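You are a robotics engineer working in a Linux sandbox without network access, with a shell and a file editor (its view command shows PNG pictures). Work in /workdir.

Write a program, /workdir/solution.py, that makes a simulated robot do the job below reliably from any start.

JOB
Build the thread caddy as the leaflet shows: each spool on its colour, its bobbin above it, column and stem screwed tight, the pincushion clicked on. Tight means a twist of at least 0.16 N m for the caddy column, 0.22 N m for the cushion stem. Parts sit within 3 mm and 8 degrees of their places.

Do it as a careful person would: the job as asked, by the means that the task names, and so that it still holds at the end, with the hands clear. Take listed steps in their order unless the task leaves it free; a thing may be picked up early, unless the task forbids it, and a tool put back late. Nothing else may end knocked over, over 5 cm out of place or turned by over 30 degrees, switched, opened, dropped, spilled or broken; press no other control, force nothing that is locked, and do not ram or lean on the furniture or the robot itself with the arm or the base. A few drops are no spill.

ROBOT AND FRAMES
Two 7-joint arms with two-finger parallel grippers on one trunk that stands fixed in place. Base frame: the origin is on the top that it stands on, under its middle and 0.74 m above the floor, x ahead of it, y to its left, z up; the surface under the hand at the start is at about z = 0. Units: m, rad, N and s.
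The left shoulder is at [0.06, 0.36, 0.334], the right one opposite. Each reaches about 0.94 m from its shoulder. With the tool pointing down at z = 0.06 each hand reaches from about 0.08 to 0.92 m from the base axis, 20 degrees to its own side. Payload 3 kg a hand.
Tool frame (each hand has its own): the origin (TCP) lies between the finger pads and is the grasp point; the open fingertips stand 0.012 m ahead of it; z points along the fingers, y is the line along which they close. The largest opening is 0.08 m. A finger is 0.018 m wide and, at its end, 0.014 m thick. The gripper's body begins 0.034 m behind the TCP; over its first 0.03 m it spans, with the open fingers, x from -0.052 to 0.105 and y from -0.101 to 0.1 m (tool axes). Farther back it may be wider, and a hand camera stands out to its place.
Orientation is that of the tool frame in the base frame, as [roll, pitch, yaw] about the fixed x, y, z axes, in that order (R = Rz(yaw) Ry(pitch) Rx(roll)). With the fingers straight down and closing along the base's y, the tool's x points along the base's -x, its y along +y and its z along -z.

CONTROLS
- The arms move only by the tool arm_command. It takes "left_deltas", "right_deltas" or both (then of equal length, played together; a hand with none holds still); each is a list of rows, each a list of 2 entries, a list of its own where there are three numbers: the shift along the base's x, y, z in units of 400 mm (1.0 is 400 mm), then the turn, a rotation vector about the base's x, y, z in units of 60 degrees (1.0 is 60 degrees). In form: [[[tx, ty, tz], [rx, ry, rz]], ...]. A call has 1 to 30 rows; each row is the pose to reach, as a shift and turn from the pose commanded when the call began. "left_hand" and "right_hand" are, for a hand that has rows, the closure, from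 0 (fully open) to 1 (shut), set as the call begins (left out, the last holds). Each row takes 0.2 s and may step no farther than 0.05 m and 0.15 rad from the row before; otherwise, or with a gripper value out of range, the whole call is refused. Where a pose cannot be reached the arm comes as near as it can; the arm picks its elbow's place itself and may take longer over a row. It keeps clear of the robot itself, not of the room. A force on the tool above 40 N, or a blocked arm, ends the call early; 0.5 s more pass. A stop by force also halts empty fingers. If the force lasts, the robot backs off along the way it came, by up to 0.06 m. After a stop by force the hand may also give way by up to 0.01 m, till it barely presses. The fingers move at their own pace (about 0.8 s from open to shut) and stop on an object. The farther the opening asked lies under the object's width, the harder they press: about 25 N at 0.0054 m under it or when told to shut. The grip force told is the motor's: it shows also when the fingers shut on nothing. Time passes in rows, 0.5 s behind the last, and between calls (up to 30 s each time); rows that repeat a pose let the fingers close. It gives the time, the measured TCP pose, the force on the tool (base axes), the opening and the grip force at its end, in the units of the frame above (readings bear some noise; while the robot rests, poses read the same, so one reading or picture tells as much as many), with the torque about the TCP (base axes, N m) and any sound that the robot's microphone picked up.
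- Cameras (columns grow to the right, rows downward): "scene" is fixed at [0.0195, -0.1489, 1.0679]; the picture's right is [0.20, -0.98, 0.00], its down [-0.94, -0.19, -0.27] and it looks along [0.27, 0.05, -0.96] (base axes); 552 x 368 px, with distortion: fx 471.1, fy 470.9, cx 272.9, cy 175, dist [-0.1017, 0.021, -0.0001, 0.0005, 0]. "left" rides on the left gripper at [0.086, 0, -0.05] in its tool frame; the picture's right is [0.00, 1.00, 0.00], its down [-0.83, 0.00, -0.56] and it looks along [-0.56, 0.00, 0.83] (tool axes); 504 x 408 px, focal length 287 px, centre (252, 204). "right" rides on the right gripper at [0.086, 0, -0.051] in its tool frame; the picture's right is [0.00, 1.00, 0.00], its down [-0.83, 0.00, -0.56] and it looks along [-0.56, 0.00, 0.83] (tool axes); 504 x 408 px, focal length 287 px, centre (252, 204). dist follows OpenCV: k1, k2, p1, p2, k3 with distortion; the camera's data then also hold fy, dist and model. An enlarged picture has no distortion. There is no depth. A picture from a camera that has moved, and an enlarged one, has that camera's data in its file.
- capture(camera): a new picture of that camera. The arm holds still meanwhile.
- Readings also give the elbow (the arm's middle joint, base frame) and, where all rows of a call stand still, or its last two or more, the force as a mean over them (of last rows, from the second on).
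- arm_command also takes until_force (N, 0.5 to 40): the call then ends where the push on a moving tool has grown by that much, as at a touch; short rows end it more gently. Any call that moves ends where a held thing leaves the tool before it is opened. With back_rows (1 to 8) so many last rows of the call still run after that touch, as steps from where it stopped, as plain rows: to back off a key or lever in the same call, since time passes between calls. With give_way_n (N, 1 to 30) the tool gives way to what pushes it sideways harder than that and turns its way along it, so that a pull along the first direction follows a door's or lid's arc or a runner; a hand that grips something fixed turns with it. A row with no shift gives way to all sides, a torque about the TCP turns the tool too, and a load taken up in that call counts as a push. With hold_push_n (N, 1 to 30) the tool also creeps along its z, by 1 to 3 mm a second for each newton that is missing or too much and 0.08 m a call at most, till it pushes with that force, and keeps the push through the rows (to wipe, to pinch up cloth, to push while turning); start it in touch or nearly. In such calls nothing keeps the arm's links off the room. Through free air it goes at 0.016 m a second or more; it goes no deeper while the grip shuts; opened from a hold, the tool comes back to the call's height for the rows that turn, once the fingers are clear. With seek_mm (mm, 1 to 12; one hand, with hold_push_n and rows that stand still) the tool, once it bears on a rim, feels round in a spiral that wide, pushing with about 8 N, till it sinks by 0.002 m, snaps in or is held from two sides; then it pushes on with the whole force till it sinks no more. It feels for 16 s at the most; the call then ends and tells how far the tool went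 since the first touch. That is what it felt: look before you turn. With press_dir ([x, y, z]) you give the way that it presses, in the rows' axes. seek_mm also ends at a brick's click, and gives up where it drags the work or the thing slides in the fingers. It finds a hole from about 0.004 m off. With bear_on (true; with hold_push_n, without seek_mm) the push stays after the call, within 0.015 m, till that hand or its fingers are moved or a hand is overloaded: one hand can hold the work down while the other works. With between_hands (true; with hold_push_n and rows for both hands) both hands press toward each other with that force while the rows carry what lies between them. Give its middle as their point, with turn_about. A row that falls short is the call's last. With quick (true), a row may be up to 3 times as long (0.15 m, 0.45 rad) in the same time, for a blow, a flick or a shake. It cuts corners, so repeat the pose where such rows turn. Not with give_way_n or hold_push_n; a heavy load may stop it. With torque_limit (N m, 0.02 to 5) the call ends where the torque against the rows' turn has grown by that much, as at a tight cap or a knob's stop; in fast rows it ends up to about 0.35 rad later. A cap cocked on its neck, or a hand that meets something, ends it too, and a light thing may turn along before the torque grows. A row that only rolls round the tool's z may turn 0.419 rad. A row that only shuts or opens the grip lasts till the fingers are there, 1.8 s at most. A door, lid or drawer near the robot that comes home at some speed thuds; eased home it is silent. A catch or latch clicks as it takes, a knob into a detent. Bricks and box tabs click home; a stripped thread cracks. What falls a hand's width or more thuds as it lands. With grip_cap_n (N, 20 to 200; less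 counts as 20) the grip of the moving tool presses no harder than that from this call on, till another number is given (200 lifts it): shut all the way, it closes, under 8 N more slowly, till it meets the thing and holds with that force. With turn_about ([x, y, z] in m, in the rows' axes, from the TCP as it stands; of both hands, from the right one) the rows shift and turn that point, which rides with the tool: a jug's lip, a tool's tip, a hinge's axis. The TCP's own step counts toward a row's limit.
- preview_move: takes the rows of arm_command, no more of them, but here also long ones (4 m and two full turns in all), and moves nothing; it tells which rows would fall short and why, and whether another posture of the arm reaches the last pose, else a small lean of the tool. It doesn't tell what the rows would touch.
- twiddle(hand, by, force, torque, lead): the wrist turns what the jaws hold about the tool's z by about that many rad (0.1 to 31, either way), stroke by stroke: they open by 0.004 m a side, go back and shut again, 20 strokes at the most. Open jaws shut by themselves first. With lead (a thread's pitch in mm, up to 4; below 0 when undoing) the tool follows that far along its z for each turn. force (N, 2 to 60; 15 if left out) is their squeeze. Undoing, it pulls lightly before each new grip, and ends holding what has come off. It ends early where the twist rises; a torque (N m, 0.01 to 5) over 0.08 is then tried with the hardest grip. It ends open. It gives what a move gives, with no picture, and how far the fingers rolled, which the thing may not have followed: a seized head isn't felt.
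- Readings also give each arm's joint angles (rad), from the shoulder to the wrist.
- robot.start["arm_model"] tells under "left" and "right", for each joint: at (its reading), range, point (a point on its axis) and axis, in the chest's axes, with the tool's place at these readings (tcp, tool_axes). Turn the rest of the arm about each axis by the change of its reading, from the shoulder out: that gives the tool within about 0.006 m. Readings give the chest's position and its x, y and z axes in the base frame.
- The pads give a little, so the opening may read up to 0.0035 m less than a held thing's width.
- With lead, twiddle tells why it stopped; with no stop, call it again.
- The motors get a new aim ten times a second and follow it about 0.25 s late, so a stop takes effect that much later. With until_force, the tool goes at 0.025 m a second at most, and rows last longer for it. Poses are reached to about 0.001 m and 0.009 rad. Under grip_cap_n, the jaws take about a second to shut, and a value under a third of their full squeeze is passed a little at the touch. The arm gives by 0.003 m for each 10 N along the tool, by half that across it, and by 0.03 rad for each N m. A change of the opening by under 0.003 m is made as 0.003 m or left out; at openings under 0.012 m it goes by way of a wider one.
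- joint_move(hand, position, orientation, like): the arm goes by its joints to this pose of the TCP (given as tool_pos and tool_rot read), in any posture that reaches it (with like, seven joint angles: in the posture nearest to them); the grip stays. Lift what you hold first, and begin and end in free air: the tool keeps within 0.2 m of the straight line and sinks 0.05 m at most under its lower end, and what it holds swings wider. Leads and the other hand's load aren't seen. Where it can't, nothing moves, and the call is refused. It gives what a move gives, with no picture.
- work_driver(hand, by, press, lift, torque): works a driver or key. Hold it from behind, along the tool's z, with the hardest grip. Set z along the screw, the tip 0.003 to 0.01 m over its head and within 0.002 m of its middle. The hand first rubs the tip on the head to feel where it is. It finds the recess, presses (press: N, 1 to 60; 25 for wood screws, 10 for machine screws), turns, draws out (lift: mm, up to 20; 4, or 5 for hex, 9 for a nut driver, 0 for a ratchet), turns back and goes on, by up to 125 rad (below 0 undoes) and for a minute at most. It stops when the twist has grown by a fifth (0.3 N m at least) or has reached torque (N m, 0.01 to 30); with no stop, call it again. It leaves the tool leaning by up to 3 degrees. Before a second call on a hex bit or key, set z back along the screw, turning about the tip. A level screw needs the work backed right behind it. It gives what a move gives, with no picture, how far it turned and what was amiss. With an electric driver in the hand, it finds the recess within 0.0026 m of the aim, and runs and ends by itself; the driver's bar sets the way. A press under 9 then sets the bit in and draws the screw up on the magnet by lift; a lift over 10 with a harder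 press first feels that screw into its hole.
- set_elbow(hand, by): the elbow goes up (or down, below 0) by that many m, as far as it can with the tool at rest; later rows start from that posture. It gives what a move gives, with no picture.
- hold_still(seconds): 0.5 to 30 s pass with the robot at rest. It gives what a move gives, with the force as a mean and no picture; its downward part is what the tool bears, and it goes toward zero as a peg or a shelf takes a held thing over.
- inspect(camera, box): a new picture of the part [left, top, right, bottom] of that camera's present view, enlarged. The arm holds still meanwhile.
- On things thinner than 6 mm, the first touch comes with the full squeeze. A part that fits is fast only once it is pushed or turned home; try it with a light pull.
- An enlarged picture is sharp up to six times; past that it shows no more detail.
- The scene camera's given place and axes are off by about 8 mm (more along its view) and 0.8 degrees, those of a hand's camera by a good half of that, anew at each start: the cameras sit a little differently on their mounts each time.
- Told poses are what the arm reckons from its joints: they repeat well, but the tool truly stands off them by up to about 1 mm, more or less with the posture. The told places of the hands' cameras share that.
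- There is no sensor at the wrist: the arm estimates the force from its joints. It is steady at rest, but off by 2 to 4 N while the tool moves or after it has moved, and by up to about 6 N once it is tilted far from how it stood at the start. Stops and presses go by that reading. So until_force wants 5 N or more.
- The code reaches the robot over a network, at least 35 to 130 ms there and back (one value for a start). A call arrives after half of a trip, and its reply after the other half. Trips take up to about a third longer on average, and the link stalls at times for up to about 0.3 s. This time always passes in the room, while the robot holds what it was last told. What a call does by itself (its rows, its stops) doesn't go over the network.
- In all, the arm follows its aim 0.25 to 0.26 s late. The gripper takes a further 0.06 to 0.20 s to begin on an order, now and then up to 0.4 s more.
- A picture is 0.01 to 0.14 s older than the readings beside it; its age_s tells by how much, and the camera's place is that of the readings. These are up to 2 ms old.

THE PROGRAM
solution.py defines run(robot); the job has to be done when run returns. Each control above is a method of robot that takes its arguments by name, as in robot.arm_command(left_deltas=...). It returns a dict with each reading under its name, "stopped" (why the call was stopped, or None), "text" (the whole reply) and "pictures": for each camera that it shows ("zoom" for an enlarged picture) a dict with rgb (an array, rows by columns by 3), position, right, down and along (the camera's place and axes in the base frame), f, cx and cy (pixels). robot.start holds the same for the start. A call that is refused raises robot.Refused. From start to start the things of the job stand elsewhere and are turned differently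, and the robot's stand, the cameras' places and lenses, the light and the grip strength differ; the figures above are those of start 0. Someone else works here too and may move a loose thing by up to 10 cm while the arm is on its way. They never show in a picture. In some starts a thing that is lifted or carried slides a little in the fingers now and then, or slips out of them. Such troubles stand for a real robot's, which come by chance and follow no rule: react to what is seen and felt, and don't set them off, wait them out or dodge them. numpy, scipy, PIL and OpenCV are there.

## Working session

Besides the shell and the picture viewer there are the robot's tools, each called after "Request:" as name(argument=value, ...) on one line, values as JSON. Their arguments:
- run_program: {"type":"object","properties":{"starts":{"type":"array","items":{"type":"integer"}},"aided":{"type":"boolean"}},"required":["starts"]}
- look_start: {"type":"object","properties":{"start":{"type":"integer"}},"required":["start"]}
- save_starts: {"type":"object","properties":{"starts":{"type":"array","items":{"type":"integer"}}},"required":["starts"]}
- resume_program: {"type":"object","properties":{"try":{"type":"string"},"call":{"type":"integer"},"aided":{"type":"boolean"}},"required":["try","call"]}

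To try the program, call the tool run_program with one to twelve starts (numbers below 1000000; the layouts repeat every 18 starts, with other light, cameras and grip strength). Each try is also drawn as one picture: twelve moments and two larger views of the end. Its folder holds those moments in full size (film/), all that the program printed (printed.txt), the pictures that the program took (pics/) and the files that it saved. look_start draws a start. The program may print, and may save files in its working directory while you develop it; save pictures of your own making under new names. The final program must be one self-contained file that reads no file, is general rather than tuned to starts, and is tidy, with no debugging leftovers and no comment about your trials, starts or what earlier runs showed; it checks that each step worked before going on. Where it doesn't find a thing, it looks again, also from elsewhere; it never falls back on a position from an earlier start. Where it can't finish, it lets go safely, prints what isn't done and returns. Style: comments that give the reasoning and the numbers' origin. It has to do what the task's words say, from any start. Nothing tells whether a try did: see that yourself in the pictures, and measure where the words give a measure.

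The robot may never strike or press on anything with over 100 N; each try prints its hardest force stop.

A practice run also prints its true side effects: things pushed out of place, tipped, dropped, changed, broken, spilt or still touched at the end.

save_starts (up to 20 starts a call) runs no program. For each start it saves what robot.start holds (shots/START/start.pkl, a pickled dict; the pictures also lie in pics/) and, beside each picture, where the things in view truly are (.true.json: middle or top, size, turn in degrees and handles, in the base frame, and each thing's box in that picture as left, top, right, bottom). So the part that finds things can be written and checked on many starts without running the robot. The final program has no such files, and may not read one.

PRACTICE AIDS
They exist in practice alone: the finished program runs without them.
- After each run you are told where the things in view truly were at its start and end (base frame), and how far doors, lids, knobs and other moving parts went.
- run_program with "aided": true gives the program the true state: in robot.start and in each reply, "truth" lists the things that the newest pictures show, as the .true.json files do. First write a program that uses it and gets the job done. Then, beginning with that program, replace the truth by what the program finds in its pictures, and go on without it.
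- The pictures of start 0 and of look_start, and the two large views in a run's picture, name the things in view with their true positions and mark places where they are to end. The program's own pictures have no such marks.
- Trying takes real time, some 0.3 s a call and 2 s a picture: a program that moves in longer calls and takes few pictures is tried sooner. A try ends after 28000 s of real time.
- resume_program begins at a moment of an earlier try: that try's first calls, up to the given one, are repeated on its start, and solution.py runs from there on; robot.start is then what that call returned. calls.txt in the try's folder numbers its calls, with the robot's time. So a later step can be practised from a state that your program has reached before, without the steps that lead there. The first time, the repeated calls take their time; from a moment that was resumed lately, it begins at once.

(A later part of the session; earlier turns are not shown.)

```bash
cd /workdir && cat src/20_view.py
```

```text
# ---------------------------------------------------------------- measuring in pictures

class View:
    """A picture with the camera's pose, corrected by the hand's calibrated mount."""

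    def __init__(self, picture, hand, tool, gap, mount):
        self.rgb, self.hand, self.tool, self.gap = picture["rgb"], hand, tool, gap
        self.f = picture["f"]
        self.centre = np.array([picture["cx"], picture["cy"]]) - 0.5  # pixel i is centred on i + 0.5
        self.size = np.array(self.rgb.shape[1::-1])
        axes = Rotation.from_matrix(np.c_[picture["right"], picture["down"], picture["along"]]).as_matrix()
        self.told = Pose(picture["position"], axes)
        self.set_mount(mount)
        # On a log scale an edge is as strong in shade as in the light.
        self.log = cv2.GaussianBlur(np.log(self.rgb.astype(np.float32) + 25), (0, 0), 1.0)
        self._field = None

    def set_mount(self, mount):
        self.camera = self.told * Pose(mount[:3], turn(mount[3:]))
        self.eye = self.camera.p

    def project(self, points):
        q = self.camera.local(points)
        return self.centre + self.f * q[..., :2] / np.maximum(q[..., 2:], 1e-3)

    def ray(self, pixel):
        q = (np.asarray(pixel, float) - self.centre) / self.f
        return unit(np.concatenate([q, np.ones_like(q[..., :1])], -1) @ self.camera.R.T)

    def on_level(self, pixel, z):
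        ray = self.ray(pixel)
        return self.eye + ray * (z - self.eye[2]) / np.minimum(ray[..., 2:], -1e-3)

    def pixel_size(self, points):
        return np.maximum(self.camera.local(points)[..., 2], 1e-3) / self.f

    def shows(self, points, others=()):
        """Which points lie in the picture and are covered by neither a finger nor one of the others."""
        pixel = self.project(points)
        seen = np.all((pixel > 4) & (pixel < self.size - 5), -1) & (self.camera.local(points)[..., 2] > 0.02)
        eye = self.tool.local(self.eye)
        ray = self.tool.local(points) - eye + 1e-9
        for low, high in finger_boxes(self.gap):
            a, b = (low - 1.5 * MM - eye) / ray, (high + 1.5 * MM - eye) / ray
            enter, leave = np.minimum(a, b).max(-1), np.maximum(a, b).min(-1)
            seen &= (enter > leave) | (enter > 1)
        for other in others:
            seen[seen] = ~other.hides(points[seen], self.eye, other.pose, 0.8 * MM)
        return seen

    def colours(self, points):
        return sample(self.rgb, self.project(points)).astype(float)

    @property
    def field(self):
        if self._field is None:
            self._field = edge_field(self.log)
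        return self._field


def sample(image, pixels):
    """Bilinear samples at an array of pixel places (column, row) of any shape."""
    flat = np.asarray(pixels, np.float32).reshape(-1, 2)
    rows = np.pad(flat, ((0, 64 - len(flat) % 64), (0, 0))).reshape(-1, 64, 2)
    out = cv2.remap(image, rows, None, cv2.INTER_LINEAR, borderMode=cv2.BORDER_REPLICATE)
    return out.reshape(-1, *image.shape[2:])[:len(flat)].reshape(*np.shape(pixels)[:-1], *image.shape[2:])


def edge_field(log):
    """Each pixel's edge direction as a doubled angle, of length 1 at a clear edge
    and 0 on a plain face. Texture averages out in it and contrast does not count."""
    gx, gy = (cv2.Sobel(log, -1, *order, ksize=3, scale=1 / 8) for order in ((1, 0), (0, 1)))
    xx, xy, yy = dot(gx, gx), dot(gx, gy), dot(gy, gy)
    return np.dstack([xx - yy, 2 * xy]) / (xx + yy + 0.025 ** 2)[..., None]


def doubled(normals):
    return np.stack([normals[..., 0] ** 2 - normals[..., 1] ** 2, 2 * normals[..., 0] * normals[..., 1]], -1)


def outline(view, part, pose, others=()):
    """The part's edges that the view shows: points in the part, pixels, normals in the picture."""
    step = max(1.0 * MM, 3 * view.pixel_size(pose.p))
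    points, tangents = part.edges(pose, view.eye, step)
    seen = view.shows(pose(points), others)
    points, tangents = points[seen], tangents[seen]
    pixels = view.project(pose(points))
    along = unit(view.project(pose(points + 0.1 * MM * tangents)) - pixels)
    return points, pixels, along[:, ::-1] * [1, -1]


def agreement(view, part, pose, others=()):
    """How well the picture's edges bear out this pose: near 0 by chance, 0.5 to 0.9 if right."""
    _, pixels, normals = outline(view, part, pose, others)
    return dot(sample(view.field, pixels), doubled(normals)).mean() if len(pixels) >= 12 else 0.0


def slide(view, part, pose, reach, others=()):
    """The pose shifted across the view, by up to reach, to where the edges agree best."""
    points, pixels, normals = outline(view, part, pose, others)
    if len(pixels) < 12:
        return pose
    middle = pose(points.mean(0))
    size = view.pixel_size(middle)
    n = int(min(reach / size, 150)) + 1
    low = np.floor(pixels.min(0)).astype(int)
    cell = np.round(pixels).astype(int) - low
    stencil = np.zeros((*(cell.max(0)[::-1] + 1), 2), np.float32)
    np.add.at(stencil, (cell[:, 1], cell[:, 0]), doubled(normals))
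    field = np.pad(view.field, ((n, n + 1), (n, n + 1), (0, 0)))
    field = field[low[1]:low[1] + len(stencil) + 2 * n, low[0]:low[0] + stencil.shape[1] + 2 * n]
    score = cv2.GaussianBlur(cv2.matchTemplate(field, stencil, cv2.TM_CCORR), (0, 0), max(1.0, 0.3 * MM / size))
    best = np.array(np.unravel_index(score.argmax(), score.shape))[::-1] - n
    return pose.shifted(view.camera.R[:, :2] @ best * size)


def match(view, part, pose, window, others=()):
    """For each model point the nearest clear edge along its normal, within the window (m)."""
    points, pixels, normals = outline(view, part, pose, others)
    if not len(points):
        return points, pixels, normals
    reach = max(2.0, window / view.pixel_size(pose(points.mean(0))))
    offsets = np.arange(-np.ceil(reach) - 1, np.ceil(reach) + 1.1, 0.5)
    across = pixels[:, None] + offsets[:, None] * normals[:, None]
    along = normals[:, None, ::-1] * [1, -1]
    profile = sum(sample(view.log, across + k * along) for k in (-1, 0, 1)) / 3
    slope = norm(profile[:, 2:] - profile[:, :-2])
    before, here, after = slope[:, :-2], slope[:, 1:-1], slope[:, 2:]
    offsets = offsets[2:-2]
    merit = (here >= before) * (here > after) * here / (here + 0.04) * np.exp(-0.7 * (offsets / reach) ** 2)
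    row, best = np.arange(len(points)), merit.argmax(1)
    a, b, c = before[row, best], here[row, best], after[row, best]
    found = offsets[best] + 0.25 * (a - c) / np.minimum(a - 2 * b + c, -1e-9)
    good = merit[row, best] > 0.22
    return points[good], (pixels + found[:, None] * normals)[good], normals[good]


def misses(view, pose, matches):
    """Distances (m) between the model's edges and the picture's."""
    points, pixels, normals = matches
    return dot(view.project(pose(points)) - pixels, normals) * view.pixel_size(pose(points))


def fit(views, part, guess, spread, others=(), prior=None, axes=np.eye(3), window=1.5 * MM):
    """Refines a pose until the model's edges lie on the pictures'. spread gives,
    in the given axes, how far each shift and turn may be expected from prior."""
    prior = prior or guess
    scale = np.kron(np.eye(2), axes) * np.asarray(spread)
    pose = guess
    for width in np.geomspace(window, 0.4 * MM, 5):
        found = [match(v, part, pose, width, others) for v in views]
        count = sum(len(m[0]) for m in found)
        if count < 10:
            break
        for _ in range(3):
            error = np.concatenate([misses(v, pose, m) for v, m in zip(views, found)])
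            slopes = np.array([np.concatenate([misses(v, pose.nudged(1e-5 * e), m) for v, m in zip(views, found)])
                               - error for e in np.eye(6)]).T / 1e-5
            # Neighbouring points err alike, so all together count as 30 of 0.1 mm each.
            weight = 30 / count / (0.1 * MM) ** 2 / (1 + (error / (0.3 * width)) ** 2) ** 2
            off = np.r_[pose.p - prior.p, rotvec(pose.R @ prior.R.T)]
            J = slopes @ scale
            normal = J.T @ (weight[:, None] * J) + np.eye(6)
            pose = prior.nudged(scale @ np.linalg.solve(normal, J.T @ (weight * (slopes @ off - error))))
    return pose
```

```bash
cd /workdir && cat src/30_find.py
```

```text
# ---------------------------------------------------------------- finding things

def search(view, part, rests, count):
    """Hints (score, pose) where the part may rest in one of these attitudes. The
    picture is laid flat on the level of the part's top outline, where that outline
    has the same shape everywhere, and is correlated with it."""
    level = rests[0].p[2] + (part.face if rests[0].lean < 0.1 else 0.0)
    height = view.eye[2] - level
    size = max(0.5 * MM, 0.9 * height / view.f, part.radius / 45)
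    corners = view.on_level(CORNERS[:4, 1:] * view.size, level)[:, :2]
    low = np.maximum(corners.min(0), view.eye[:2] - 1.4 * height)
    shape = ((np.minimum(corners.max(0), view.eye[:2] + 1.4 * height) - low) / size).astype(int)
    if shape.min() < 8:
        return []
    lens = np.array([[view.f, 0, view.centre[0]], [0, view.f, view.centre[1]], [0, 0, 1]])
    warp = lens @ view.camera.R.T @ np.c_[size * X, size * Y, np.r_[low, level] - view.eye]
    smooth = cv2.GaussianBlur(view.log, (0, 0), max(0.1, 0.5 * size * view.f / height - 0.4))
    flat = cv2.warpPerspective(smooth, warp, tuple(shape), flags=cv2.INTER_LINEAR | cv2.WARP_INVERSE_MAP,
                               borderValue=(np.nan,) * 3)
    field, scores = np.nan_to_num(edge_field(flat)), []
    for rest in rests:
        points, tangents = part.edges(rest, 10 * Z, size / 2)
        on_level = np.abs(rest(points)[:, 2] - level) < 3.5 * MM
        points, tangents = rest(points[on_level])[:, :2], unit((tangents[on_level] @ rest.R.T)[:, :2])
        n = int(np.abs(points).max() / size) + 2
        cell = np.round(points / size).astype(int) + n
        stencil = np.zeros((2 * n + 1, 2 * n + 1, 2), np.float32)
        np.add.at(stencil, (cell[:, 1], cell[:, 0]), -doubled(tangents) / len(points))
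        scores.append(cv2.matchTemplate(np.pad(field, ((n, n), (n, n), (0, 0))), stencil, cv2.TM_CCORR))
    best, which = np.max(scores, 0), np.argmax(scores, 0)
    apart = np.ones((int(part.radius / size) | 1,) * 2)
    peaks = np.argwhere((best == cv2.dilate(best, apart)) & (best > 0.2))
    peaks = peaks[np.argsort(-best[tuple(peaks.T)])[:count]]
    return [(best[i, j], rests[which[i, j]].shifted(np.r_[low + size * np.array([j, i]), 0])) for i, j in peaks]


def support(views, part, pose, others):
    """The agreement of the better half of the views that show enough of the part."""
    scores = np.array([agreement(v, part, pose, others) for v in views])
    scores = np.sort(scores[scores != 0])[::-1]
    return scores[:len(scores) // 2 + 1].mean() if len(scores) else 0.0


def find(views, part, rests, others, count=1):
    """The best borne-out poses (support, pose) of things of this shape, clear of the others."""
    clusters = []
    for score, pose in sorted((h for v in views for h in search(v, part, rests, 2 * count + 4)), key=lambda h: -h[0]):
        if not any(o.covers(pose(part.middle)) for o in others):
            near = [c for c in clusters if norm(c[1].p - pose.p) < part.radius / 2]
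            if near:
                near[0][0] += score
            else:
                clusters.append([score, pose])
    found = []
    for _, pose in sorted(clusters, key=lambda c: -c[0])[:count + 5]:
        showing = [v for v in views if v.shows(pose(part.middle)[None])[0]]
        near = [o for o in others if norm(o.pose.p - pose.p) < 0.2]
        pose = fit(showing, part, pose, [4 * MM, 4 * MM, 2 * MM, 0, 0, 0.15], near, window=3 * MM)
        found.append((support(showing, part, pose, near), pose))
    found.sort(key=lambda f: -f[0])
    distinct = [f for i, f in enumerate(found) if all(norm(f[1].p - g[1].p) > part.radius for g in found[:i])]
    return distinct[:count]


def upright(yaws=(0,), z=0.002):
    return [Pose(z * Z, spin(Z, yaw)) for yaw in yaws]


def tint(views, points, normals, others=()):
    """The median colour at points of a surface, from the views that face them
    well enough, scaled so that brightness drops out."""
    rgb = [np.zeros((0, 3))]
    for view in views:
        facing = points[dot(unit(view.eye - points), normals) > 0.3]
        rgb.append(view.colours(facing[view.shows(facing, others)]))
    rgb = np.vstack(rgb)
    return np.median(rgb / (rgb.max(1, keepdims=True) + 1), 0) if len(rgb) else np.full(3, np.nan)


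def thread_tint(views, part, pose, others):
    """A bobbin's ends have its colour; a spool shows it only on its side."""
    if part.kind == "bobbin":
        points = np.vstack([circle(6.7 * MM, h) for h in (0, part.length)])
        normals = np.repeat([-Z, Z], len(points) // 2, 0)
    else:
        points = np.vstack([circle(14 * MM, h * MM) for h in (16, 22, 28, 34)])
        normals = unit(points * [1, 1, 0])
    return tint(views, pose(points), normals @ pose.R.T, others)


def unlike(tints, colours):
    """A table of how unlike each tint is to each colour. Sheen whitens a thread
    by its angle to the camera, so the hue counts for more than the saturation."""
    def code(rgb):
        chroma = np.asarray(rgb) @ np.array([[1, 0], [-0.5, 0.866], [-0.5, -0.866]])
        return np.c_[unit(chroma), norm(chroma)]
    return np.nan_to_num(norm(code(tints)[:, None] - code([TINTS[c] for c in colours])) ** 2, nan=1.0)


def by_dots(views, pose, pegs):
    """A base or tier fits its outline at several turns; the dots' colours tell the right one."""
    tints = [tint(views, pose(at + circle(8 * MM, 0)), Z) for at in pegs.values()]
    misfit = [np.trace(unlike(np.roll(tints, -k, 0), pegs)) for k in range(len(pegs))]
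    return pose * Pose(0 * Z, spin(Z, 2 * np.pi * np.argmin(misfit) / len(pegs)))


def calibrate(views, base):
    """The error of a hand camera's mount, from its pictures of the base: the shift
    and turn for which they all show the base in one place. Also gives that place."""
    sightings = []
    for view in views:
        for score, pose in search(view, base, [Pose(0 * Z, base.pose.R)], 1):
            if score > 0.45 and norm(pose.p - base.pose.p) < 0.04:
                pose = fit([view], base, pose, [0.01, 0.01, 0.01, 0.02, 0.02, 0.05], window=3 * MM)
                if agreement(view, base, pose) > 0.55:
                    sightings.append((view, match(view, base, pose, 0.5 * MM)))

    def errors(x):
        # A view is good to a thousandth of its distance; the task gives the mounts' errors as 5 mm and 0.5 degrees.
        pose = base.pose.nudged(np.r_[x[6:9], 0, 0, x[9]])
        for view, _ in sightings:
            view.set_mount(x[:6])
        seen = [misses(view, pose, m) * np.sqrt(6 / len(m[0])) / (0.001 * norm(view.told.p - base.pose.p))
                for view, m in sightings]
        return np.concatenate([*seen, x[:3] / (5 * MM), x[3:6] / 0.009, [pose.p[2] / (0.5 * MM)]])

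    x = least_squares(errors, np.zeros(10), x_scale=1e-3).x
    for view in views:
        view.set_mount(x[:6])
    return x[:6], base.pose.nudged(np.r_[x[6:9], 0, 0, x[9]])
```

```bash
cd /workdir && cat src/40_chain.py src/50_scene.py
```

```text
# ---------------------------------------------------------------- the arms' shape and reach

def angle_about(axis, a, b):
    return np.arctan2(dot(np.cross(a, b), axis), dot(a, b) - dot(a, axis) * dot(b, axis))


def two_turns(k1, k2, a, b, branch):
    """Angles for which spin(k1) spin(k2) a = b (Paden and Kahan's second problem)."""
    c, n = k1 @ k2, np.cross(k1, k2)
    u = (dot(b, k1) - c * dot(a, k2)) / (1 - c * c)
    v = (dot(a, k2) - c * dot(b, k1)) / (1 - c * c)
    w = branch * np.sqrt((dot(a, a) - u * u - v * v - 2 * u * v * c) / (n @ n))
    between = u[..., None] * k1 + v[..., None] * k2 + w[..., None] * n
    return angle_about(k1, between, b), angle_about(k2, a, between)


class Chain:
    """An arm's kinematics, from the joint axes that robot.start tells."""

    def __init__(self, start, hand):
        model, chest = start["arm_model"][hand], np.array(start["chest position"])
        self.at = np.array(model["at"])
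        self.low, self.high = np.array(model["range"]).T
        self.points, self.axes = np.array(model["point"]) + chest, unit(np.array(model["axis"]))
        self.tool = Pose(model["tcp"] + chest, Rotation.from_matrix(np.array(model["tool_axes"]).T).as_matrix())
        self.shoulder = self.points[1]

    def forward(self, q):
        """TCP, tool axes and joint points for one posture or many."""
        R, t, joints = np.eye(3), np.zeros(q.shape[:-1] + (3,)), []
        for i in range(7):
            joints.append(apply(R, self.points[i]) + t)
            R = R @ spin(self.axes[i], q[..., i] - self.at[i])
            t = joints[-1] - apply(R, self.points[i])
        return apply(R, self.tool.p) + t, R @ self.tool.R, np.stack(joints, -2)

    def pose(self, q):
        return Pose(*self.forward(q)[:2])

    def postures(self, pose):
        """All postures for a tool pose. Once the last joint is chosen, the wrist's
        place fixes the elbow angle and the other joints follow in closed form."""
        last, wrist_branch, shoulder_branch = (
            g.ravel() for g in np.meshgrid(np.linspace(self.low[6], self.high[6], 200), [1, -1], [1, -1]))
        S, E, W, F = self.points[[1, 3, 5, 6]]
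        k = self.axes
        R7 = pose.R @ self.tool.R.T
        R6 = R7 @ spin(k[6], self.at[6] - last)
        wrist = pose.p + R7 @ (F - self.tool.p) + apply(R6, W - F)
        a, b = S - E, W - E
        bend = angle_about(k[3], a, b)
        with np.errstate(invalid="ignore"):
            d4 = np.sign(bend) * np.arccos((a @ a + b @ b - norm(wrist - S) ** 2) / (2 * norm(a) * norm(b))) - bend
            R4 = spin(k[3], d4)
            d5, d6 = two_turns(k[4], k[5], apply(flip(R6), S - wrist), apply(flip(R4), a) - b, wrist_branch)
            R3 = R6 @ flip(R4 @ spin(k[4], d5) @ spin(k[5], d6))
            d1, d2 = two_turns(k[0], k[1], k[2], apply(R3, k[2]), shoulder_branch)
            d3 = angle_about(k[2], k[3], apply(flip(spin(k[0], d1) @ spin(k[1], d2)) @ R3, k[3]))
        middle = (self.low + self.high) / 2
        q = middle + wrap(np.c_[d1, d2, d3, d4, d5, d6, last - self.at[6]] + self.at - middle)
        return q[self.slack(q) > 0.06]

    def slack(self, q):
        return np.minimum(q - self.low, self.high - q).min(-1)

    def strain(self, q):
        """0 for a relaxed posture: elbow up, wrist not rolled over, joints off their stops."""
        near_stop = np.clip(0.3 - np.minimum(q - self.low, self.high - q), 0, None)
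        return 0.5 * q[..., 2] ** 2 + 0.2 * q[..., 4] ** 2 + 40 * (near_stop ** 2).sum(-1)

    def follow(self, q, pose):
        """The posture for the pose that is nearest to q; None if the arm would have to swing round."""
        postures = self.postures(pose)
        apart = norm(postures - q)
        return postures[apart.argmin()] if len(postures) and apart.min() < 1.2 else None

    def balls(self, q):
        """The links as balls (x, y, z, radius): the first seven are shoulder and upper
        arm, then come elbow, forearm and wrist. The joints' housings stand out sideways."""
        _, R, joints = self.forward(q)
        S, knuckle, E, W, F = joints[[1, 2, 3, 5, 6]]
        across, turned = [], np.eye(3)
        for axis, angle in zip(self.axes, q - self.at):
            across.append(turned @ axis)
            turned = turned @ spin(axis, angle)
        limbs = ((S - 0.072 * across[1], S + 0.072 * across[1], 0.058, 3), (0.75 * S + 0.25 * knuckle, knuckle, 0.06, 4),
                 (E - 0.055 * across[3], E + 0.055 * across[3], 0.058, 2), (E, W + 0.078 * across[5], 0.053, 7),
                 (0.5 * (E + W), W, 0.05, 4), (F - 0.107 * R[:, 2], F, 0.048, 3))
        return np.array([(*(a + (b - a) * k / (n - 1)), r) for a, b, r, n in limbs for k in range(n)])


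# The hand in tool axes, measured in side views: palm, the box on its back,
# the camera, the camera's bar and the wrist's flange with its handle.
HAND_BOXES = np.array([[(-0.020, -0.101, -0.105), (0.020, 0.101, -0.034)],
                       [(-0.052, -0.016, -0.085), (-0.020, 0.016, -0.045)],
                       [(0.072, -0.020, -0.085), (0.108, 0.020, -0.050)],
                       [(0.020, -0.008, -0.100), (0.080, 0.008, -0.064)],
                       [(-0.070, -0.105, -0.160), (0.070, 0.105, -0.105)]])
AMPLE = 0.04  # more room than this makes no difference


def hand_boxes(gap):
    return np.vstack([HAND_BOXES, finger_boxes(gap)])


def lowest(tool, boxes):
    return (tool.p[2] + np.where(CORNERS, boxes[:, 1:], boxes[:, :1]) @ tool.R[2]).min()


def clearance(tool, boxes, balls, floor=-1.0):
    """Least distance, up to AMPLE, from boxes in tool axes to the balls and the floor."""
    bottom = lowest(tool, boxes)
    balls = balls[balls[:, 2] + balls[:, 3] > bottom - AMPLE]
    centres = np.ascontiguousarray(tool.local(balls[:, :3]).T, np.float32)
    middle, half = boxes.mean(1).astype(np.float32), ((boxes[:, 1] - boxes[:, 0]) / 2).astype(np.float32)
    outside = np.maximum(np.abs(centres - middle[..., None]) - half[..., None], 0)
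    distance = np.sqrt(np.einsum("bin,bin->bn", outside, outside).min(0)) - balls[:, 3]
    return min(bottom - floor, distance.min(initial=AMPLE))


def gap_between(a, b):
    """Least distance, up to AMPLE, between two sets of balls."""
    b = b[b[:, 2] + b[:, 3] > (a[:, 2] - a[:, 3]).min() - AMPLE]
    return (cdist(a[:, :3], b[:, :3]) - a[:, 3:] - b[:, 3]).min(initial=AMPLE)


def as_balls(points, radius=0.0):
    return np.c_[points, np.full(len(points), radius)]


# ---------------------------------------------------------------- what stands on the table

TRAY_FLOOR = 0.004
# The robot's own fixed parts: the camera post with its foot and cross bar, and the arms' pedestals.
POST = np.vstack([as_balls(Solid([(60, 0), (60, 70)]).skin(0.01)),
                  as_balls(np.linspace((-0.1, 0, 0.1), (0.06, 0, 0.1), 9), 0.04),
                  as_balls(np.linspace((-0.01, 0, 0.12), (-0.14, 0, 0.65), 19), 0.045)])
PEDESTAL = np.vstack([as_balls(Solid([(76, 0), (74, 60), (62, 140), (62, 330)]).skin(0.01)),
                      as_balls(np.array(list(itertools.product(np.linspace(-0.15, 0.01, 17), (-0.087, 0.087),
                                                               (0.008, 0.02)))), 0.008),
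                      as_balls(np.linspace((-0.1, 0, 0.03), (-0.03, 0, 0.05), 5), 0.07)])
# Room that the hands leave free, in a tray's axes: behind the left one for the leaflet
# (A3, leaning back at 60 degrees), beside the right one for the heap of cloth.
LEAFLET_ROOM = np.array([(0.15 + 0.5 * s + max(0, s - 0.3), y, 0.87 * min(s, 0.3))
                         for s in np.arange(0, 0.4, 0.012) for y in np.arange(-0.26, 0.35, 0.015)])
CLOTH_ROOM = Solid([(125, 0), (115, 30), (65, 115)], at=(0.105, -0.28, 0)).skin(0.012)


class Scene:
    def __init__(self):
        self.base = Part("base")
        column = Part("column", None, self.base, BASE_TOP * Z, 0.009)
        self.tier = Part("tier", None, column, COLUMN_TOP * Z, 0.034)
        stem = Part("stem", None, self.tier, HUB_TOP * Z, 0.008)
        cushion = Part("cushion", None, stem, CAP_TOP * Z, 0.008)

        def threads(anchor, pegs):
            return [Part(kind, colour, anchor, pegs[colour] + z * Z, PEG_LENGTH - z)
                    for kind, z in (("spool", 0), ("bobbin", SPOOL_LENGTH)) for colour in reversed(pegs)]

        self.parts = [column, *threads(self.base, LOWER), self.tier, stem, *threads(self.tier, UPPER), cushion]
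        self.trays, self.surveyed = [], False
        self.fixed = POST

    def things(self, but=None):
        return [p for p in (self.base, *self.parts) if p.pose is not None and p is not but]

    def near(self, point, but=None):
        """The things that could cover this point from a camera."""
        return [p for p in self.things(but) if norm((p.pose.p - point)[:2]) < 0.15 + p.radius]

    def balls(self, but=None):
        return np.vstack([self.fixed, *(as_balls(p.pose(p.skin)) for p in self.things(but) + self.trays)])

    def floor(self, point):
        inside = any(np.all(np.abs(t.pose.local(point)[:2]) < Rim.half) for t in self.trays)
        return TRAY_FLOOR if inside else 0.0

    @property
    def safe_level(self):
        """Hands travel above every loose part, since someone may have moved one."""
        if not self.surveyed:
            return 0.29  # the leaflet is the tallest thing
        return 0.005 + max((p.skin[:, 2].max() for p in self.parts if not p.fitted), default=0.05)

    def move_caddy(self, piece, pose):
        """Takes a new measure of one piece of the caddy; the rest goes along."""
        change = pose * piece.pose.inverse()
        for part in self.things():
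            if part.fitted or part is self.base:
                part.pose = change * part.pose

    def find_base(self, views):
        for view in views:
            for score, pose in search(view, self.base, upright(np.radians(np.arange(0, 72, 6)), 0), 1):
                pose = fit([view], self.base, pose, [4 * MM, 4 * MM, 0, 0, 0, 0.1], window=3 * MM)
                # Nothing else scores over 0.45; the base itself scores about 0.7.
                if score > 0.55 and agreement(view, self.base, pose) > 0.5:
                    self.base.pose = by_dots([view], pose, LOWER)
                    return

    def find_parts(self, views):
        """Places the parts that are not yet placed and stand upright, the large ones first."""
        for kind in ("tier", "stem", "column", "cushion", "spool", "bobbin"):
            wanted = [p for p in self.parts if p.kind == kind and p.pose is None]
            if not wanted:
                continue
            rests = upright(np.radians(np.arange(0, 120, 8))) if kind == "tier" else upright()
            poses = [pose for score, pose in find(views, wanted[0], rests, self.things(), len(wanted))
                     if score > (0.75 if kind == "cushion" else 0.5)]
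            pairs = list(zip(poses, wanted))
            if poses and wanted[0].colour:
                twins = [wanted[0].at(pose) for pose in poses]
                tints = [thread_tint(views, t, t.pose, [o for o in self.things() + twins if o is not t]) for t in twins]
                chosen = linear_sum_assignment(unlike(tints, [p.colour for p in wanted]))
                pairs = [(poses[i], wanted[j]) for i, j in zip(*chosen)]
            for pose, part in pairs:
                pose = Pose(at_height(pose.p, self.floor(pose.p)), pose.R)
                part.pose = by_dots(views, pose, UPPER) if kind == "tier" else pose

    def find_trays(self, views):
        """The leaflet's print can pass for a tray, but only the trays flank the base."""
        tray, yaw = Part("tray"), bearing(self.base.pose.R[:, 0])
        found = find(views, tray, upright(yaw + np.radians(np.arange(-25, 26, 2.5)), 0), [self.base], 4)
        for side, room in ((1, LEAFLET_ROOM), (-1, CLOTH_ROOM)):
            for score, pose in found:
                ahead, beside, _ = self.base.pose.local(pose.p)
                if score > 0.6 and abs(ahead) < 0.2 and 0.15 < side * beside < 0.45:
                    self.trays.append(tray.at(Pose(at_height(pose.p, 0), pose.R)))
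                    self.fixed = np.vstack([self.fixed, as_balls(pose(room), 3 * MM)])
                    break
        self.surveyed = True
```

```bash
cd /workdir && cat src/60_arm.py src/70_plan.py
```

```text
# ---------------------------------------------------------------- moving an arm

class Setback(Exception):
    """A step did not work out; the table is looked over and the step planned anew."""


CAMERA, CAMERA_AXIS = np.array([0.086, 0, -0.05]), np.array([-0.56, 0, 0.83])  # in tool axes
# Out to its own side and high up, where it is in no picture and in nobody's way. The
# shoulder itself faces the table's middle, so that its wide housing stands across the way there.
PARKED = np.array([0.65, -0.15, -1.85, 2.1, -0.17, 1.1, -0.8])
TOUCH = 7  # N; the force reading is off by up to 4 N while the arm moves


class Space:
    """What an arm has to keep clear of: the things on the table, and the robot with its other arm."""

    def __init__(self, arm, other_posture=PARKED, but=None):
        self.chain, self.things = arm.chain, arm.scene.balls(but)
        pedestals = [PEDESTAL + np.r_[a.chain.shoulder[:2], 0, 0] for a in (arm, arm.other)]
        hand = [*arm.other.chain.pose(other_posture)((0.02, 0, -0.07)), 0.115]
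        self.robot = np.vstack([*pedestals, arm.other.chain.balls(other_posture), hand])

    def narrow(self, point):
        """Forgets what a hand at this point and its forearm can't touch."""
        self.things, self.robot = (balls[norm((balls[:, :3] - point)[:, :2]) - balls[:, 3] < 0.14 + 1.5 * balls[:, 2]]
                                   for balls in (self.things, self.robot))

    def room(self, q, boxes, floor=-1.0):
        """A posture's least clearances from the things, and from the robot beyond what it keeps
        of its own accord: rows stop about 18 mm short with the hand, 8 mm with a link."""
        tool, links = self.chain.pose(q), self.chain.balls(q)
        things = min(clearance(tool, boxes, self.things, floor), gap_between(links[7:], self.things),
                     (links[:, 2] - links[:, 3]).min())
        robot = min(clearance(tool, boxes, np.vstack([self.robot, links[:7]])) - 0.018,
                    gap_between(links[7:], self.robot) - 0.008)
        return np.array([things, robot])


class Arm:
    def __init__(self, robot, hand, readings, scene):
        self.robot, self.hand, self.readings, self.scene = robot, hand, readings, scene
        self.chain = Chain(robot.start, hand)
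        self.other = None
        self.mount = np.zeros(6)
        self.first_tool = self.tool
        self.load = self.hold = None  # the held part, and its pose in tool axes
        self.aim = self.tool  # the pose last commanded, from which rows count
        self.shunned = []  # tool poses that it set out for without success

    def call(self, control, **arguments):
        try:
            reply = getattr(self.robot, control)(**arguments)
        except self.robot.Refused as refusal:
            raise Setback(f"{control} was refused: {refusal}") from None
        self.readings.update(reply)
        return reply

    def read(self, name):
        return np.array(self.readings[f"{self.hand}_{name}"], float)

    @property
    def tool(self):
        return Pose(self.read("tool_pos"), Rotation.from_euler("xyz", self.read("tool_rot")).as_matrix())

    @property
    def q(self):
        return self.read("joint angles")

    @property
    def gap(self):
        return float(self.read("finger_gap"))

    def boxes(self):
        """The hand and its load."""
        boxes = hand_boxes(self.gap)
        return boxes if self.load is None else np.vstack([boxes, load_box(self.load, self.hold)])

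    # ---- short, straight moves

    def rows(self, poses, **options):
        """Goes through the poses in one call. Tells whether it reached the last."""
        rows = [[((pose.p - self.aim.p) / 0.4).tolist(), (rotvec(pose.R @ self.aim.R.T) / (np.pi / 3)).tolist()]
                for pose in poses]
        stopped = self.call("arm_command", **{f"{self.hand}_deltas": rows}, **options)["stopped"]
        reached = not stopped and norm(poses[-1].p - self.tool.p) < 4 * MM
        self.aim = poses[-1] if reached else self.tool
        return reached

    def line(self, pose, step):
        way = np.r_[pose.p - self.aim.p, rotvec(pose.R @ self.aim.R.T)]
        n = int(np.clip(np.ceil(max(norm(way[:3]) / step, norm(way[3:]) / 0.08)), 1, 30))
        return [self.aim.nudged(k / n * way) for k in range(1, n + 1)]

    def move(self, pose):
        if not self.rows(self.line(pose, 0.025)):
            raise Setback(f"the {self.hand} hand did not get through")

    def settle(self, pose):
        """A move ends within a millimetre; the joints' friction decides where. Another try may do better."""
        for _ in range(4):
            self.move(pose)
            if norm((pose.p - self.tool.p)[:2]) < 0.5 * MM:
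                break
            self.aim = Pose(0.5 * (self.aim.p + self.tool.p), self.aim.R)

    def feel(self, pose, step=0.005):
        """Goes down toward the pose until it touches something; gives the height that is left."""
        self.rows(self.line(pose, step), until_force=TOUCH)
        return self.tool.p[2] - pose.p[2]

    def rise(self, level):
        """Straight up, until the hand and its load are above the level or the arm is at its end."""
        missing = level - lowest(self.aim, self.boxes())
        if missing > 2 * MM:
            self.rows(self.line(self.aim.shifted(missing * Z), 0.025))

    def set_gap(self, gap):
        self.rows([self.aim], **{f"{self.hand}_hand": float(np.clip(1 - gap / 0.08, 0, 1))})

    # ---- long moves

    def routes(self, goal):
        """Ways through joint space, the direct one first, then ever higher, then roundabout ones."""
        start = self.q
        yield [start, goal]
        for rise in (0.04, 0.08, 0.14, 0.22):
            ends = [self.chain.follow(q, self.chain.pose(q).shifted(rise * Z)) for q in (start, goal)]
            ends = [q if up is None else up for q, up in zip((start, goal), ends)]
            yield [start, *ends, goal]
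        dice = np.random.default_rng(0)
        for spread in np.linspace(0.1, 1.0, 400):
            first, last = ends if dice.random() < 0.5 else (start, goal)
            via = first + dice.random() * (last - first) + spread * dice.normal(size=7)
            yield [start, first, np.clip(via, self.chain.low + 0.1, self.chain.high - 0.1), last, goal]

    def travel(self, goal):
        """Goes to a posture by a way that is clear of everything known."""
        self.rise(self.scene.safe_level + 0.02)
        space, boxes = Space(self, self.other.q), self.boxes()

        def room(q):
            return space.room(q, boxes, self.scene.safe_level)

        margin = np.min([(0.018, 0.01), room(self.q) - 2 * MM, room(goal) - 2 * MM], 0)
        for route in self.routes(goal):
            if all(np.all(room(q) > margin) for q in divide(route, 0.04)):
                # Short hops keep the robot's own path close to the checked one.
                for q in divide(route, 0.8):
                    self.hop(q)
                return
        raise Setback(f"no free way for the {self.hand} arm")

    def hop(self, q):
        pose = self.chain.pose(q)
        try:
            stopped = self.call("joint_move", hand=self.hand, position=pose.p.tolist(), like=q.tolist(),
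                                orientation=Rotation.from_matrix(pose.R).as_euler("xyz").tolist())["stopped"]
            self.aim = self.tool if stopped else pose
        except Setback:
            # joint_move keeps a hand's width from the robot's own parts; rows may come nearer.
            poses = [self.chain.pose(between) for between in divide([self.q, q], 0.025)]
            stopped = not all(self.rows(poses[i:i + 30]) for i in range(0, len(poses), 30))
        if stopped:
            raise Setback(f"the {self.hand} arm did not get through")

    def park(self):
        if np.abs(self.q - PARKED).max() > 0.2:
            self.travel(PARKED)

    # ---- the hand's camera

    def view_from(self, tool):
        """The camera at this tool pose, for telling what it would show; the picture in it is the first one."""
        view = View(self.robot.start["pictures"][self.hand], self.hand, tool, self.gap, np.zeros(6))
        view.told = tool * self.first_tool.inverse() * view.told
        view.set_mount(self.mount)
        return view

    def look(self, points=None):
        """The whole picture, or one enlarged round these points."""
        if points is None:
            picture = self.call("capture", camera=self.hand)["pictures"][self.hand]
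        else:
            view = self.view_from(self.tool)
            low, high = (np.clip(end(view.project(points), 0), 0, view.size) for end in (np.min, np.max))
            # Pixels finer than 0.16 mm would only show how the parts differ from their models.
            least = max(1 / 6, 0.16 * MM / view.pixel_size(points).min())
            half = view.size / 2 * min(1, max(least, *(high - low + 12) / view.size))
            centre = np.clip((low + high) / 2, half, view.size - half)
            box = np.round(np.r_[centre - half, centre + half]).astype(int).tolist()
            picture = self.call("inspect", camera=self.hand, box=box)["pictures"]["zoom"]
        return View(picture, self.hand, self.tool, self.gap, self.mount)


def divide(route, step):
    """Postures along a route, at most `step` rad apart; the light last joint may turn thrice as far."""
    for a, b in zip(route, route[1:]):
        n = int(np.ceil(np.abs((b - a) / [1, 1, 1, 1, 1.5, 1.5, 3]).max() / step - 1e-6))
        yield from (a + (b - a) * k / n for k in range(1, n + 1))


def load_box(part, hold):
    points = hold(part.skin)
    return np.array([[points.min(0), points.max(0)]])


# ---------------------------------------------------------------- choosing grips

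HEADINGS = np.radians(np.arange(0, 360, 10))
TILTS = (0, -0.25, 0.25, -0.5, 0.5, -0.8, 0.8, -1.05, 1.05)  # of the fingers against the part's axis
# Costs: 1 stands for 8 mm of room beside the hand. A transfer under EASY is taken
# as it is; an approach over WORST is not worth its risk.
EASY, WORST = 4.0, 6.0
LOOK_RISE = 0.025  # from this far over its pin a held spool no longer hides the pin's tip
# N m to tighten with: a quarter more than the task asks, for the wrist's estimate is rough.
SCREWS = {"column": 0.20, "stem": 0.28}
# The TCP's height on a part, and its width there. The pads reach from 12 mm ahead of
# the TCP to 7 mm behind it. The tier is taken by a peg: the palm does not fit between them.
GRIPS = {"spool": (0.045, 0.029), "bobbin": (0.015, 0.0205), "column": (0.091, 0.031),
         "stem": (0.078, 0.048), "cushion": (0.017, 0.049), "tier": (0.071, 0.005)}


def opening(part):
    """Open jaws stand this far apart for it: 5 mm of play a side."""
    return GRIPS[part.kind][1] + 0.010


@dataclass
class Approach:
    """A way straight down to a tool pose, from a posture above it."""
    arm: Arm
    tool: Pose
    hold: Pose  # the part in tool axes
    above: np.ndarray
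    cost: float
    drop: float = 0.0  # how far over its seat the part is let go


@dataclass
class Transfer:
    """One arm takes a part and puts it on a spot of the table, or else where it belongs."""
    part: Part
    take: Approach
    put: Approach
    spot: Pose = None

    @property
    def cost(self):
        return self.take.cost + self.put.cost


@contextmanager
def supposing(poses):
    """For planning: as if these parts stood at these poses, or (None) were gone."""
    real = {part: part.pose for part in poses}
    for part, pose in poses.items():
        part.pose = pose
    try:
        yield
    finally:
        for part, pose in real.items():
            part.pose = pose


def room_above(tool, boxes, balls):
    """The least clearance on the way down to the tool pose."""
    balls = balls[balls[:, 2] + balls[:, 3] > lowest(tool, boxes) - 2 * MM]
    return min(clearance(tool.shifted(rise * Z), boxes, balls) for rise in np.arange(0, 0.13, 0.012))


def best_approach(arm, part, options, watched, watch_from, limit):
    """The cheapest of the options (tool pose, hold) to come down to with open jaws, or
    None. Costs are for little room, a tilted hand, a strained arm, likeness to a try that
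    failed, and watched points that the camera can't see when it is watch_from higher."""
    scene, chain, boxes = arm.scene, arm.chain, hand_boxes(opening(part))
    space, others = Space(arm, but=part), scene.near(watched[0], part)
    near = space.things[norm((space.things[:, :3] - watched[0])[:, :2]) < 0.3]
    near = near[near[:, 2] + near[:, 3] > lowest(options[0][0], boxes) - 2 * MM]
    rated = []
    for tool, hold in options:
        pitch = np.pi - tool.lean
        cost = 1.25 * pitch ** 2 + 0.25 * (pitch > 0.1) + 2 * sum(
            norm(tool.p - t.p) < 0.03 and norm(rotvec(tool.R @ t.R.T)) < 0.6 for t in arm.shunned)
        if cost < limit and (room := clearance(tool, boxes, near)) > 2 * MM:
            postures = chain.postures(tool)
            if len(postures):
                rated.append((cost + 0.008 / room + chain.strain(postures).min(), cost, tool, hold, postures))
    best = None
    for at_least, cost, tool, hold, postures in sorted(rated, key=lambda r: r[0]):
        if at_least >= limit or (room := room_above(tool, boxes, near)) < 2 * MM:
            continue
        eye = tool(CAMERA) + watch_from * Z
        cost += 0.008 / room + 2 * np.any([o.hides(watched, eye, o.pose, MM) for o in others] or [False], 0).mean()
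        loaded = np.vstack([boxes, load_box(part, hold)])
        starts = (tool.shifted(rise * Z) for rise in np.arange(watch_from, 0.3, 0.015) if cost < limit)
        start = next((s for s in starts if clearance(s, loaded, near, scene.safe_level) > 0.021), None)
        for q in postures[np.argsort(chain.strain(postures))[:32:8]] if start else ():
            above = chain.follow(q, start)
            if above is None:
                continue
            things, robot = np.minimum(space.room(q, boxes[:5]), space.room(above, loaded))
            total = cost + max(chain.strain(q), chain.strain(above)) + 30 * (0.05 - ROBOT_GAP - robot)
            if things > 2 * MM and robot > 0 and total < limit:
                best, limit = Approach(arm, tool, hold, above, total), total
                break
    return best


def grips(part, tilt):
    """Sets of options (tool pose, hold) that close square to the part's axis, each with
    a cost. Within a set the part sits alike in the fingers."""
    def options(pose, point):
        if pose.lean < 0.1:
            attitudes = [(heading, tilt) for heading in HEADINGS]
        else:
            attitudes = [(bearing(pose.axis), tilt - pose.lean), (bearing(-pose.axis), tilt + pose.lean)]
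        tools = [Pose(pose(point), hand_axes(*a)) for a in attitudes if abs(a[1]) < 1.1]
        tools = [t.shifted(max(0, floor + 3 * MM - lowest(t, finger_boxes(0))) * Z) for t in tools]
        return [(tool, tool.inverse() * pose) for tool in tools]

    floor, height = part.pose(part.skin)[:, 2].min(), GRIPS[part.kind][0]
    if part.kind == "tier":
        return [(0, [option]) for at in UPPER.values() for option in options(part.pose, at_height(at, height))[::3]]
    heights = [(0, height)]
    if part.kind == "bobbin":
        # The fingertips' lowest corner stays 3 mm over its underside; more if the palm has to clear the spools.
        tip = 0.012 * np.cos(tilt) + 0.009 * abs(np.sin(tilt))
        heights = [(0, tip + 3 * MM), (0.8, tip + 5.5 * MM), (2, tip + 7.5 * MM)]
    poses = [part.pose]
    if part.colour:  # spools and bobbins are alike at both ends
        poses.append(part.pose * Pose(part.length * Z, spin(X, np.pi)))
    return [(cost, found) for pose in poses for cost, h in heights if (found := options(pose, h * Z))]


def ways_to_take(arms, part, tilts=TILTS):
    """The best approach of each arm for each way of holding the part, the cheapest first."""
    ways, watched = [], part.pose(circle(part.radius, part.face, 8))
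    for arm, tilt in itertools.product(arms, tilts):
        for cost, options in grips(part, tilt):
            if way := best_approach(arm, part, options, watched, 0.05, WORST - cost):
                ways.append(replace(way, cost=way.cost + cost))
    return sorted(ways, key=lambda way: way.cost)


def way_to_put(arm, part, hold, spot=None, limit=WORST):
    """The best approach that brings the part, held like this, home or else upright to a spot."""
    home, pin = (part.home, part.pin) if spot is None else (spot, 0.02)
    if spot is None and part.kind in SCREWS and not in_line(hold):
        return None
    turns = [0] if part.kind == "tier" and spot is None else HEADINGS
    # Where the palm would meet the stem's cap, a spool is let go short of its seat and slides the rest.
    best = None
    for drop in (0, 0.009, 0.018) if part.kind == "spool" and spot is None else (0,):
        options = [(home * Pose(drop * Z, spin(Z, a)) * hold.inverse(), hold) for a in turns]
        if lowest(options[0][0], hand_boxes(0)) > home.p[2] + MM:
            watched = home(circle(4 * MM, pin, 6))
            if way := best_approach(arm, part, options, watched, pin + LOOK_RISE - drop, limit - 100 * drop):
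                best = replace(way, cost=way.cost + 100 * drop, drop=drop)
                limit = best.cost
    return best


def in_line(hold):
    """Whether the wrist's roll would turn the held part about its own axis."""
    return hold.axis[2] < -np.cos(0.03) and norm(hold.p[:2]) < 1.8 * MM


def best_transfer(part, takes, spot=None, limit=2 * WORST):
    best = None
    for take in takes:
        if put := take.cost < limit and way_to_put(take.arm, part, take.hold, spot, min(WORST, limit - take.cost)):
            best = Transfer(part, take, put, spot)
            limit = best.cost
    return best


def free_spots(arms, part):
    """Places to set a part down, in a tray or ahead of the base; those that both arms reach well first."""
    scene = arms[0].scene
    grid = np.array([(x, y, 0) for x in np.arange(-2, 3) * 0.045 for y in np.arange(-2, 3) * 0.045])
    points = np.vstack([*(tray.pose(grid) for tray in scene.trays), scene.base.pose(grid + 0.2 * X)])
    balls = np.vstack([scene.balls(part), Space(arms[0]).robot])
    balls = balls[balls[:, 2] - balls[:, 3] < 0.25]

    def awkward(point):
        room = (norm((balls[:, :3] - point)[:, :2]) - balls[:, 3]).min() - part.radius
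        reach = max(abs(norm((point - arm.chain.shoulder)[:2]) - 0.52) for arm in arms)
        return reach + 0.003 / room if room > 0.025 else np.inf

    return [Pose(at_height(p, scene.floor(p))) for p in sorted(points, key=awkward) if awkward(p) < np.inf]


def plan(arms, part):
    """The next transfer toward fitting the part: to its place if that is easy, else
    by way of a better spot, else a neighbour that is in the way goes aside first."""
    best = best_transfer(part, ways_to_take(arms, part, TILTS[:3]), limit=2.0)
    if best:
        return best
    takes = ways_to_take(arms, part)
    best = best_transfer(part, takes)
    if best and best.cost < EASY:
        return best
    limit = best.cost - 1 if best else np.inf
    for spot in free_spots(arms, part)[:6] if takes else ():
        if first := best_transfer(part, takes, spot, limit - 1):
            with supposing({part: spot}):
                if best_transfer(part, ways_to_take(arms, part, TILTS[:5]), limit=min(WORST, limit - first.cost)):
                    return first
    return clearing(arms, part, takes[0].cost - 1.5 if takes else WORST) or best


def clearing(arms, part, limit):
    """A transfer that takes a loose neighbour out of the way of an approach cheaper than the limit."""
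    loose = [p for p in arms[0].scene.near(part.pose.p, part) if p.anchor and not p.fitted]
    with supposing(dict.fromkeys(loose)):
        takes = ways_to_take(arms, part)
    if not takes or takes[0].cost >= limit:
        return None
    room = {p: room_above(takes[0].tool, hand_boxes(opening(part)), as_balls(p.pose(p.skin))) for p in loose}
    for neighbour in sorted((p for p in loose if room[p] < 0.008), key=room.get):
        ways = ways_to_take(arms, neighbour)
        for spot in [s for s in free_spots(arms, neighbour) if norm(s.p - part.pose.p) > 0.16][:4]:
            if transfer := best_transfer(neighbour, ways, spot):
                return transfer
    return None


def viewpoint(arm, target, distance, headings):
    """The easiest posture in which the camera is aimed at the target from this far, or None."""
    space, options = Space(arm), []
    for heading, pitch in itertools.product(headings, (0, -0.25, 0.25, -0.5)):
        axes = hand_axes(heading, pitch)
        postures = arm.chain.postures(Pose(target - axes @ (CAMERA + distance * CAMERA_AXIS), axes))
        if len(postures):
            q = postures[arm.chain.strain(postures).argmin()]
            if space.room(q, arm.boxes(), arm.scene.safe_level).min() > 0.02:
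                options.append((arm.chain.strain(q) + abs(pitch), q))
    return min(options, key=lambda o: o[0])[1] if options else None
```

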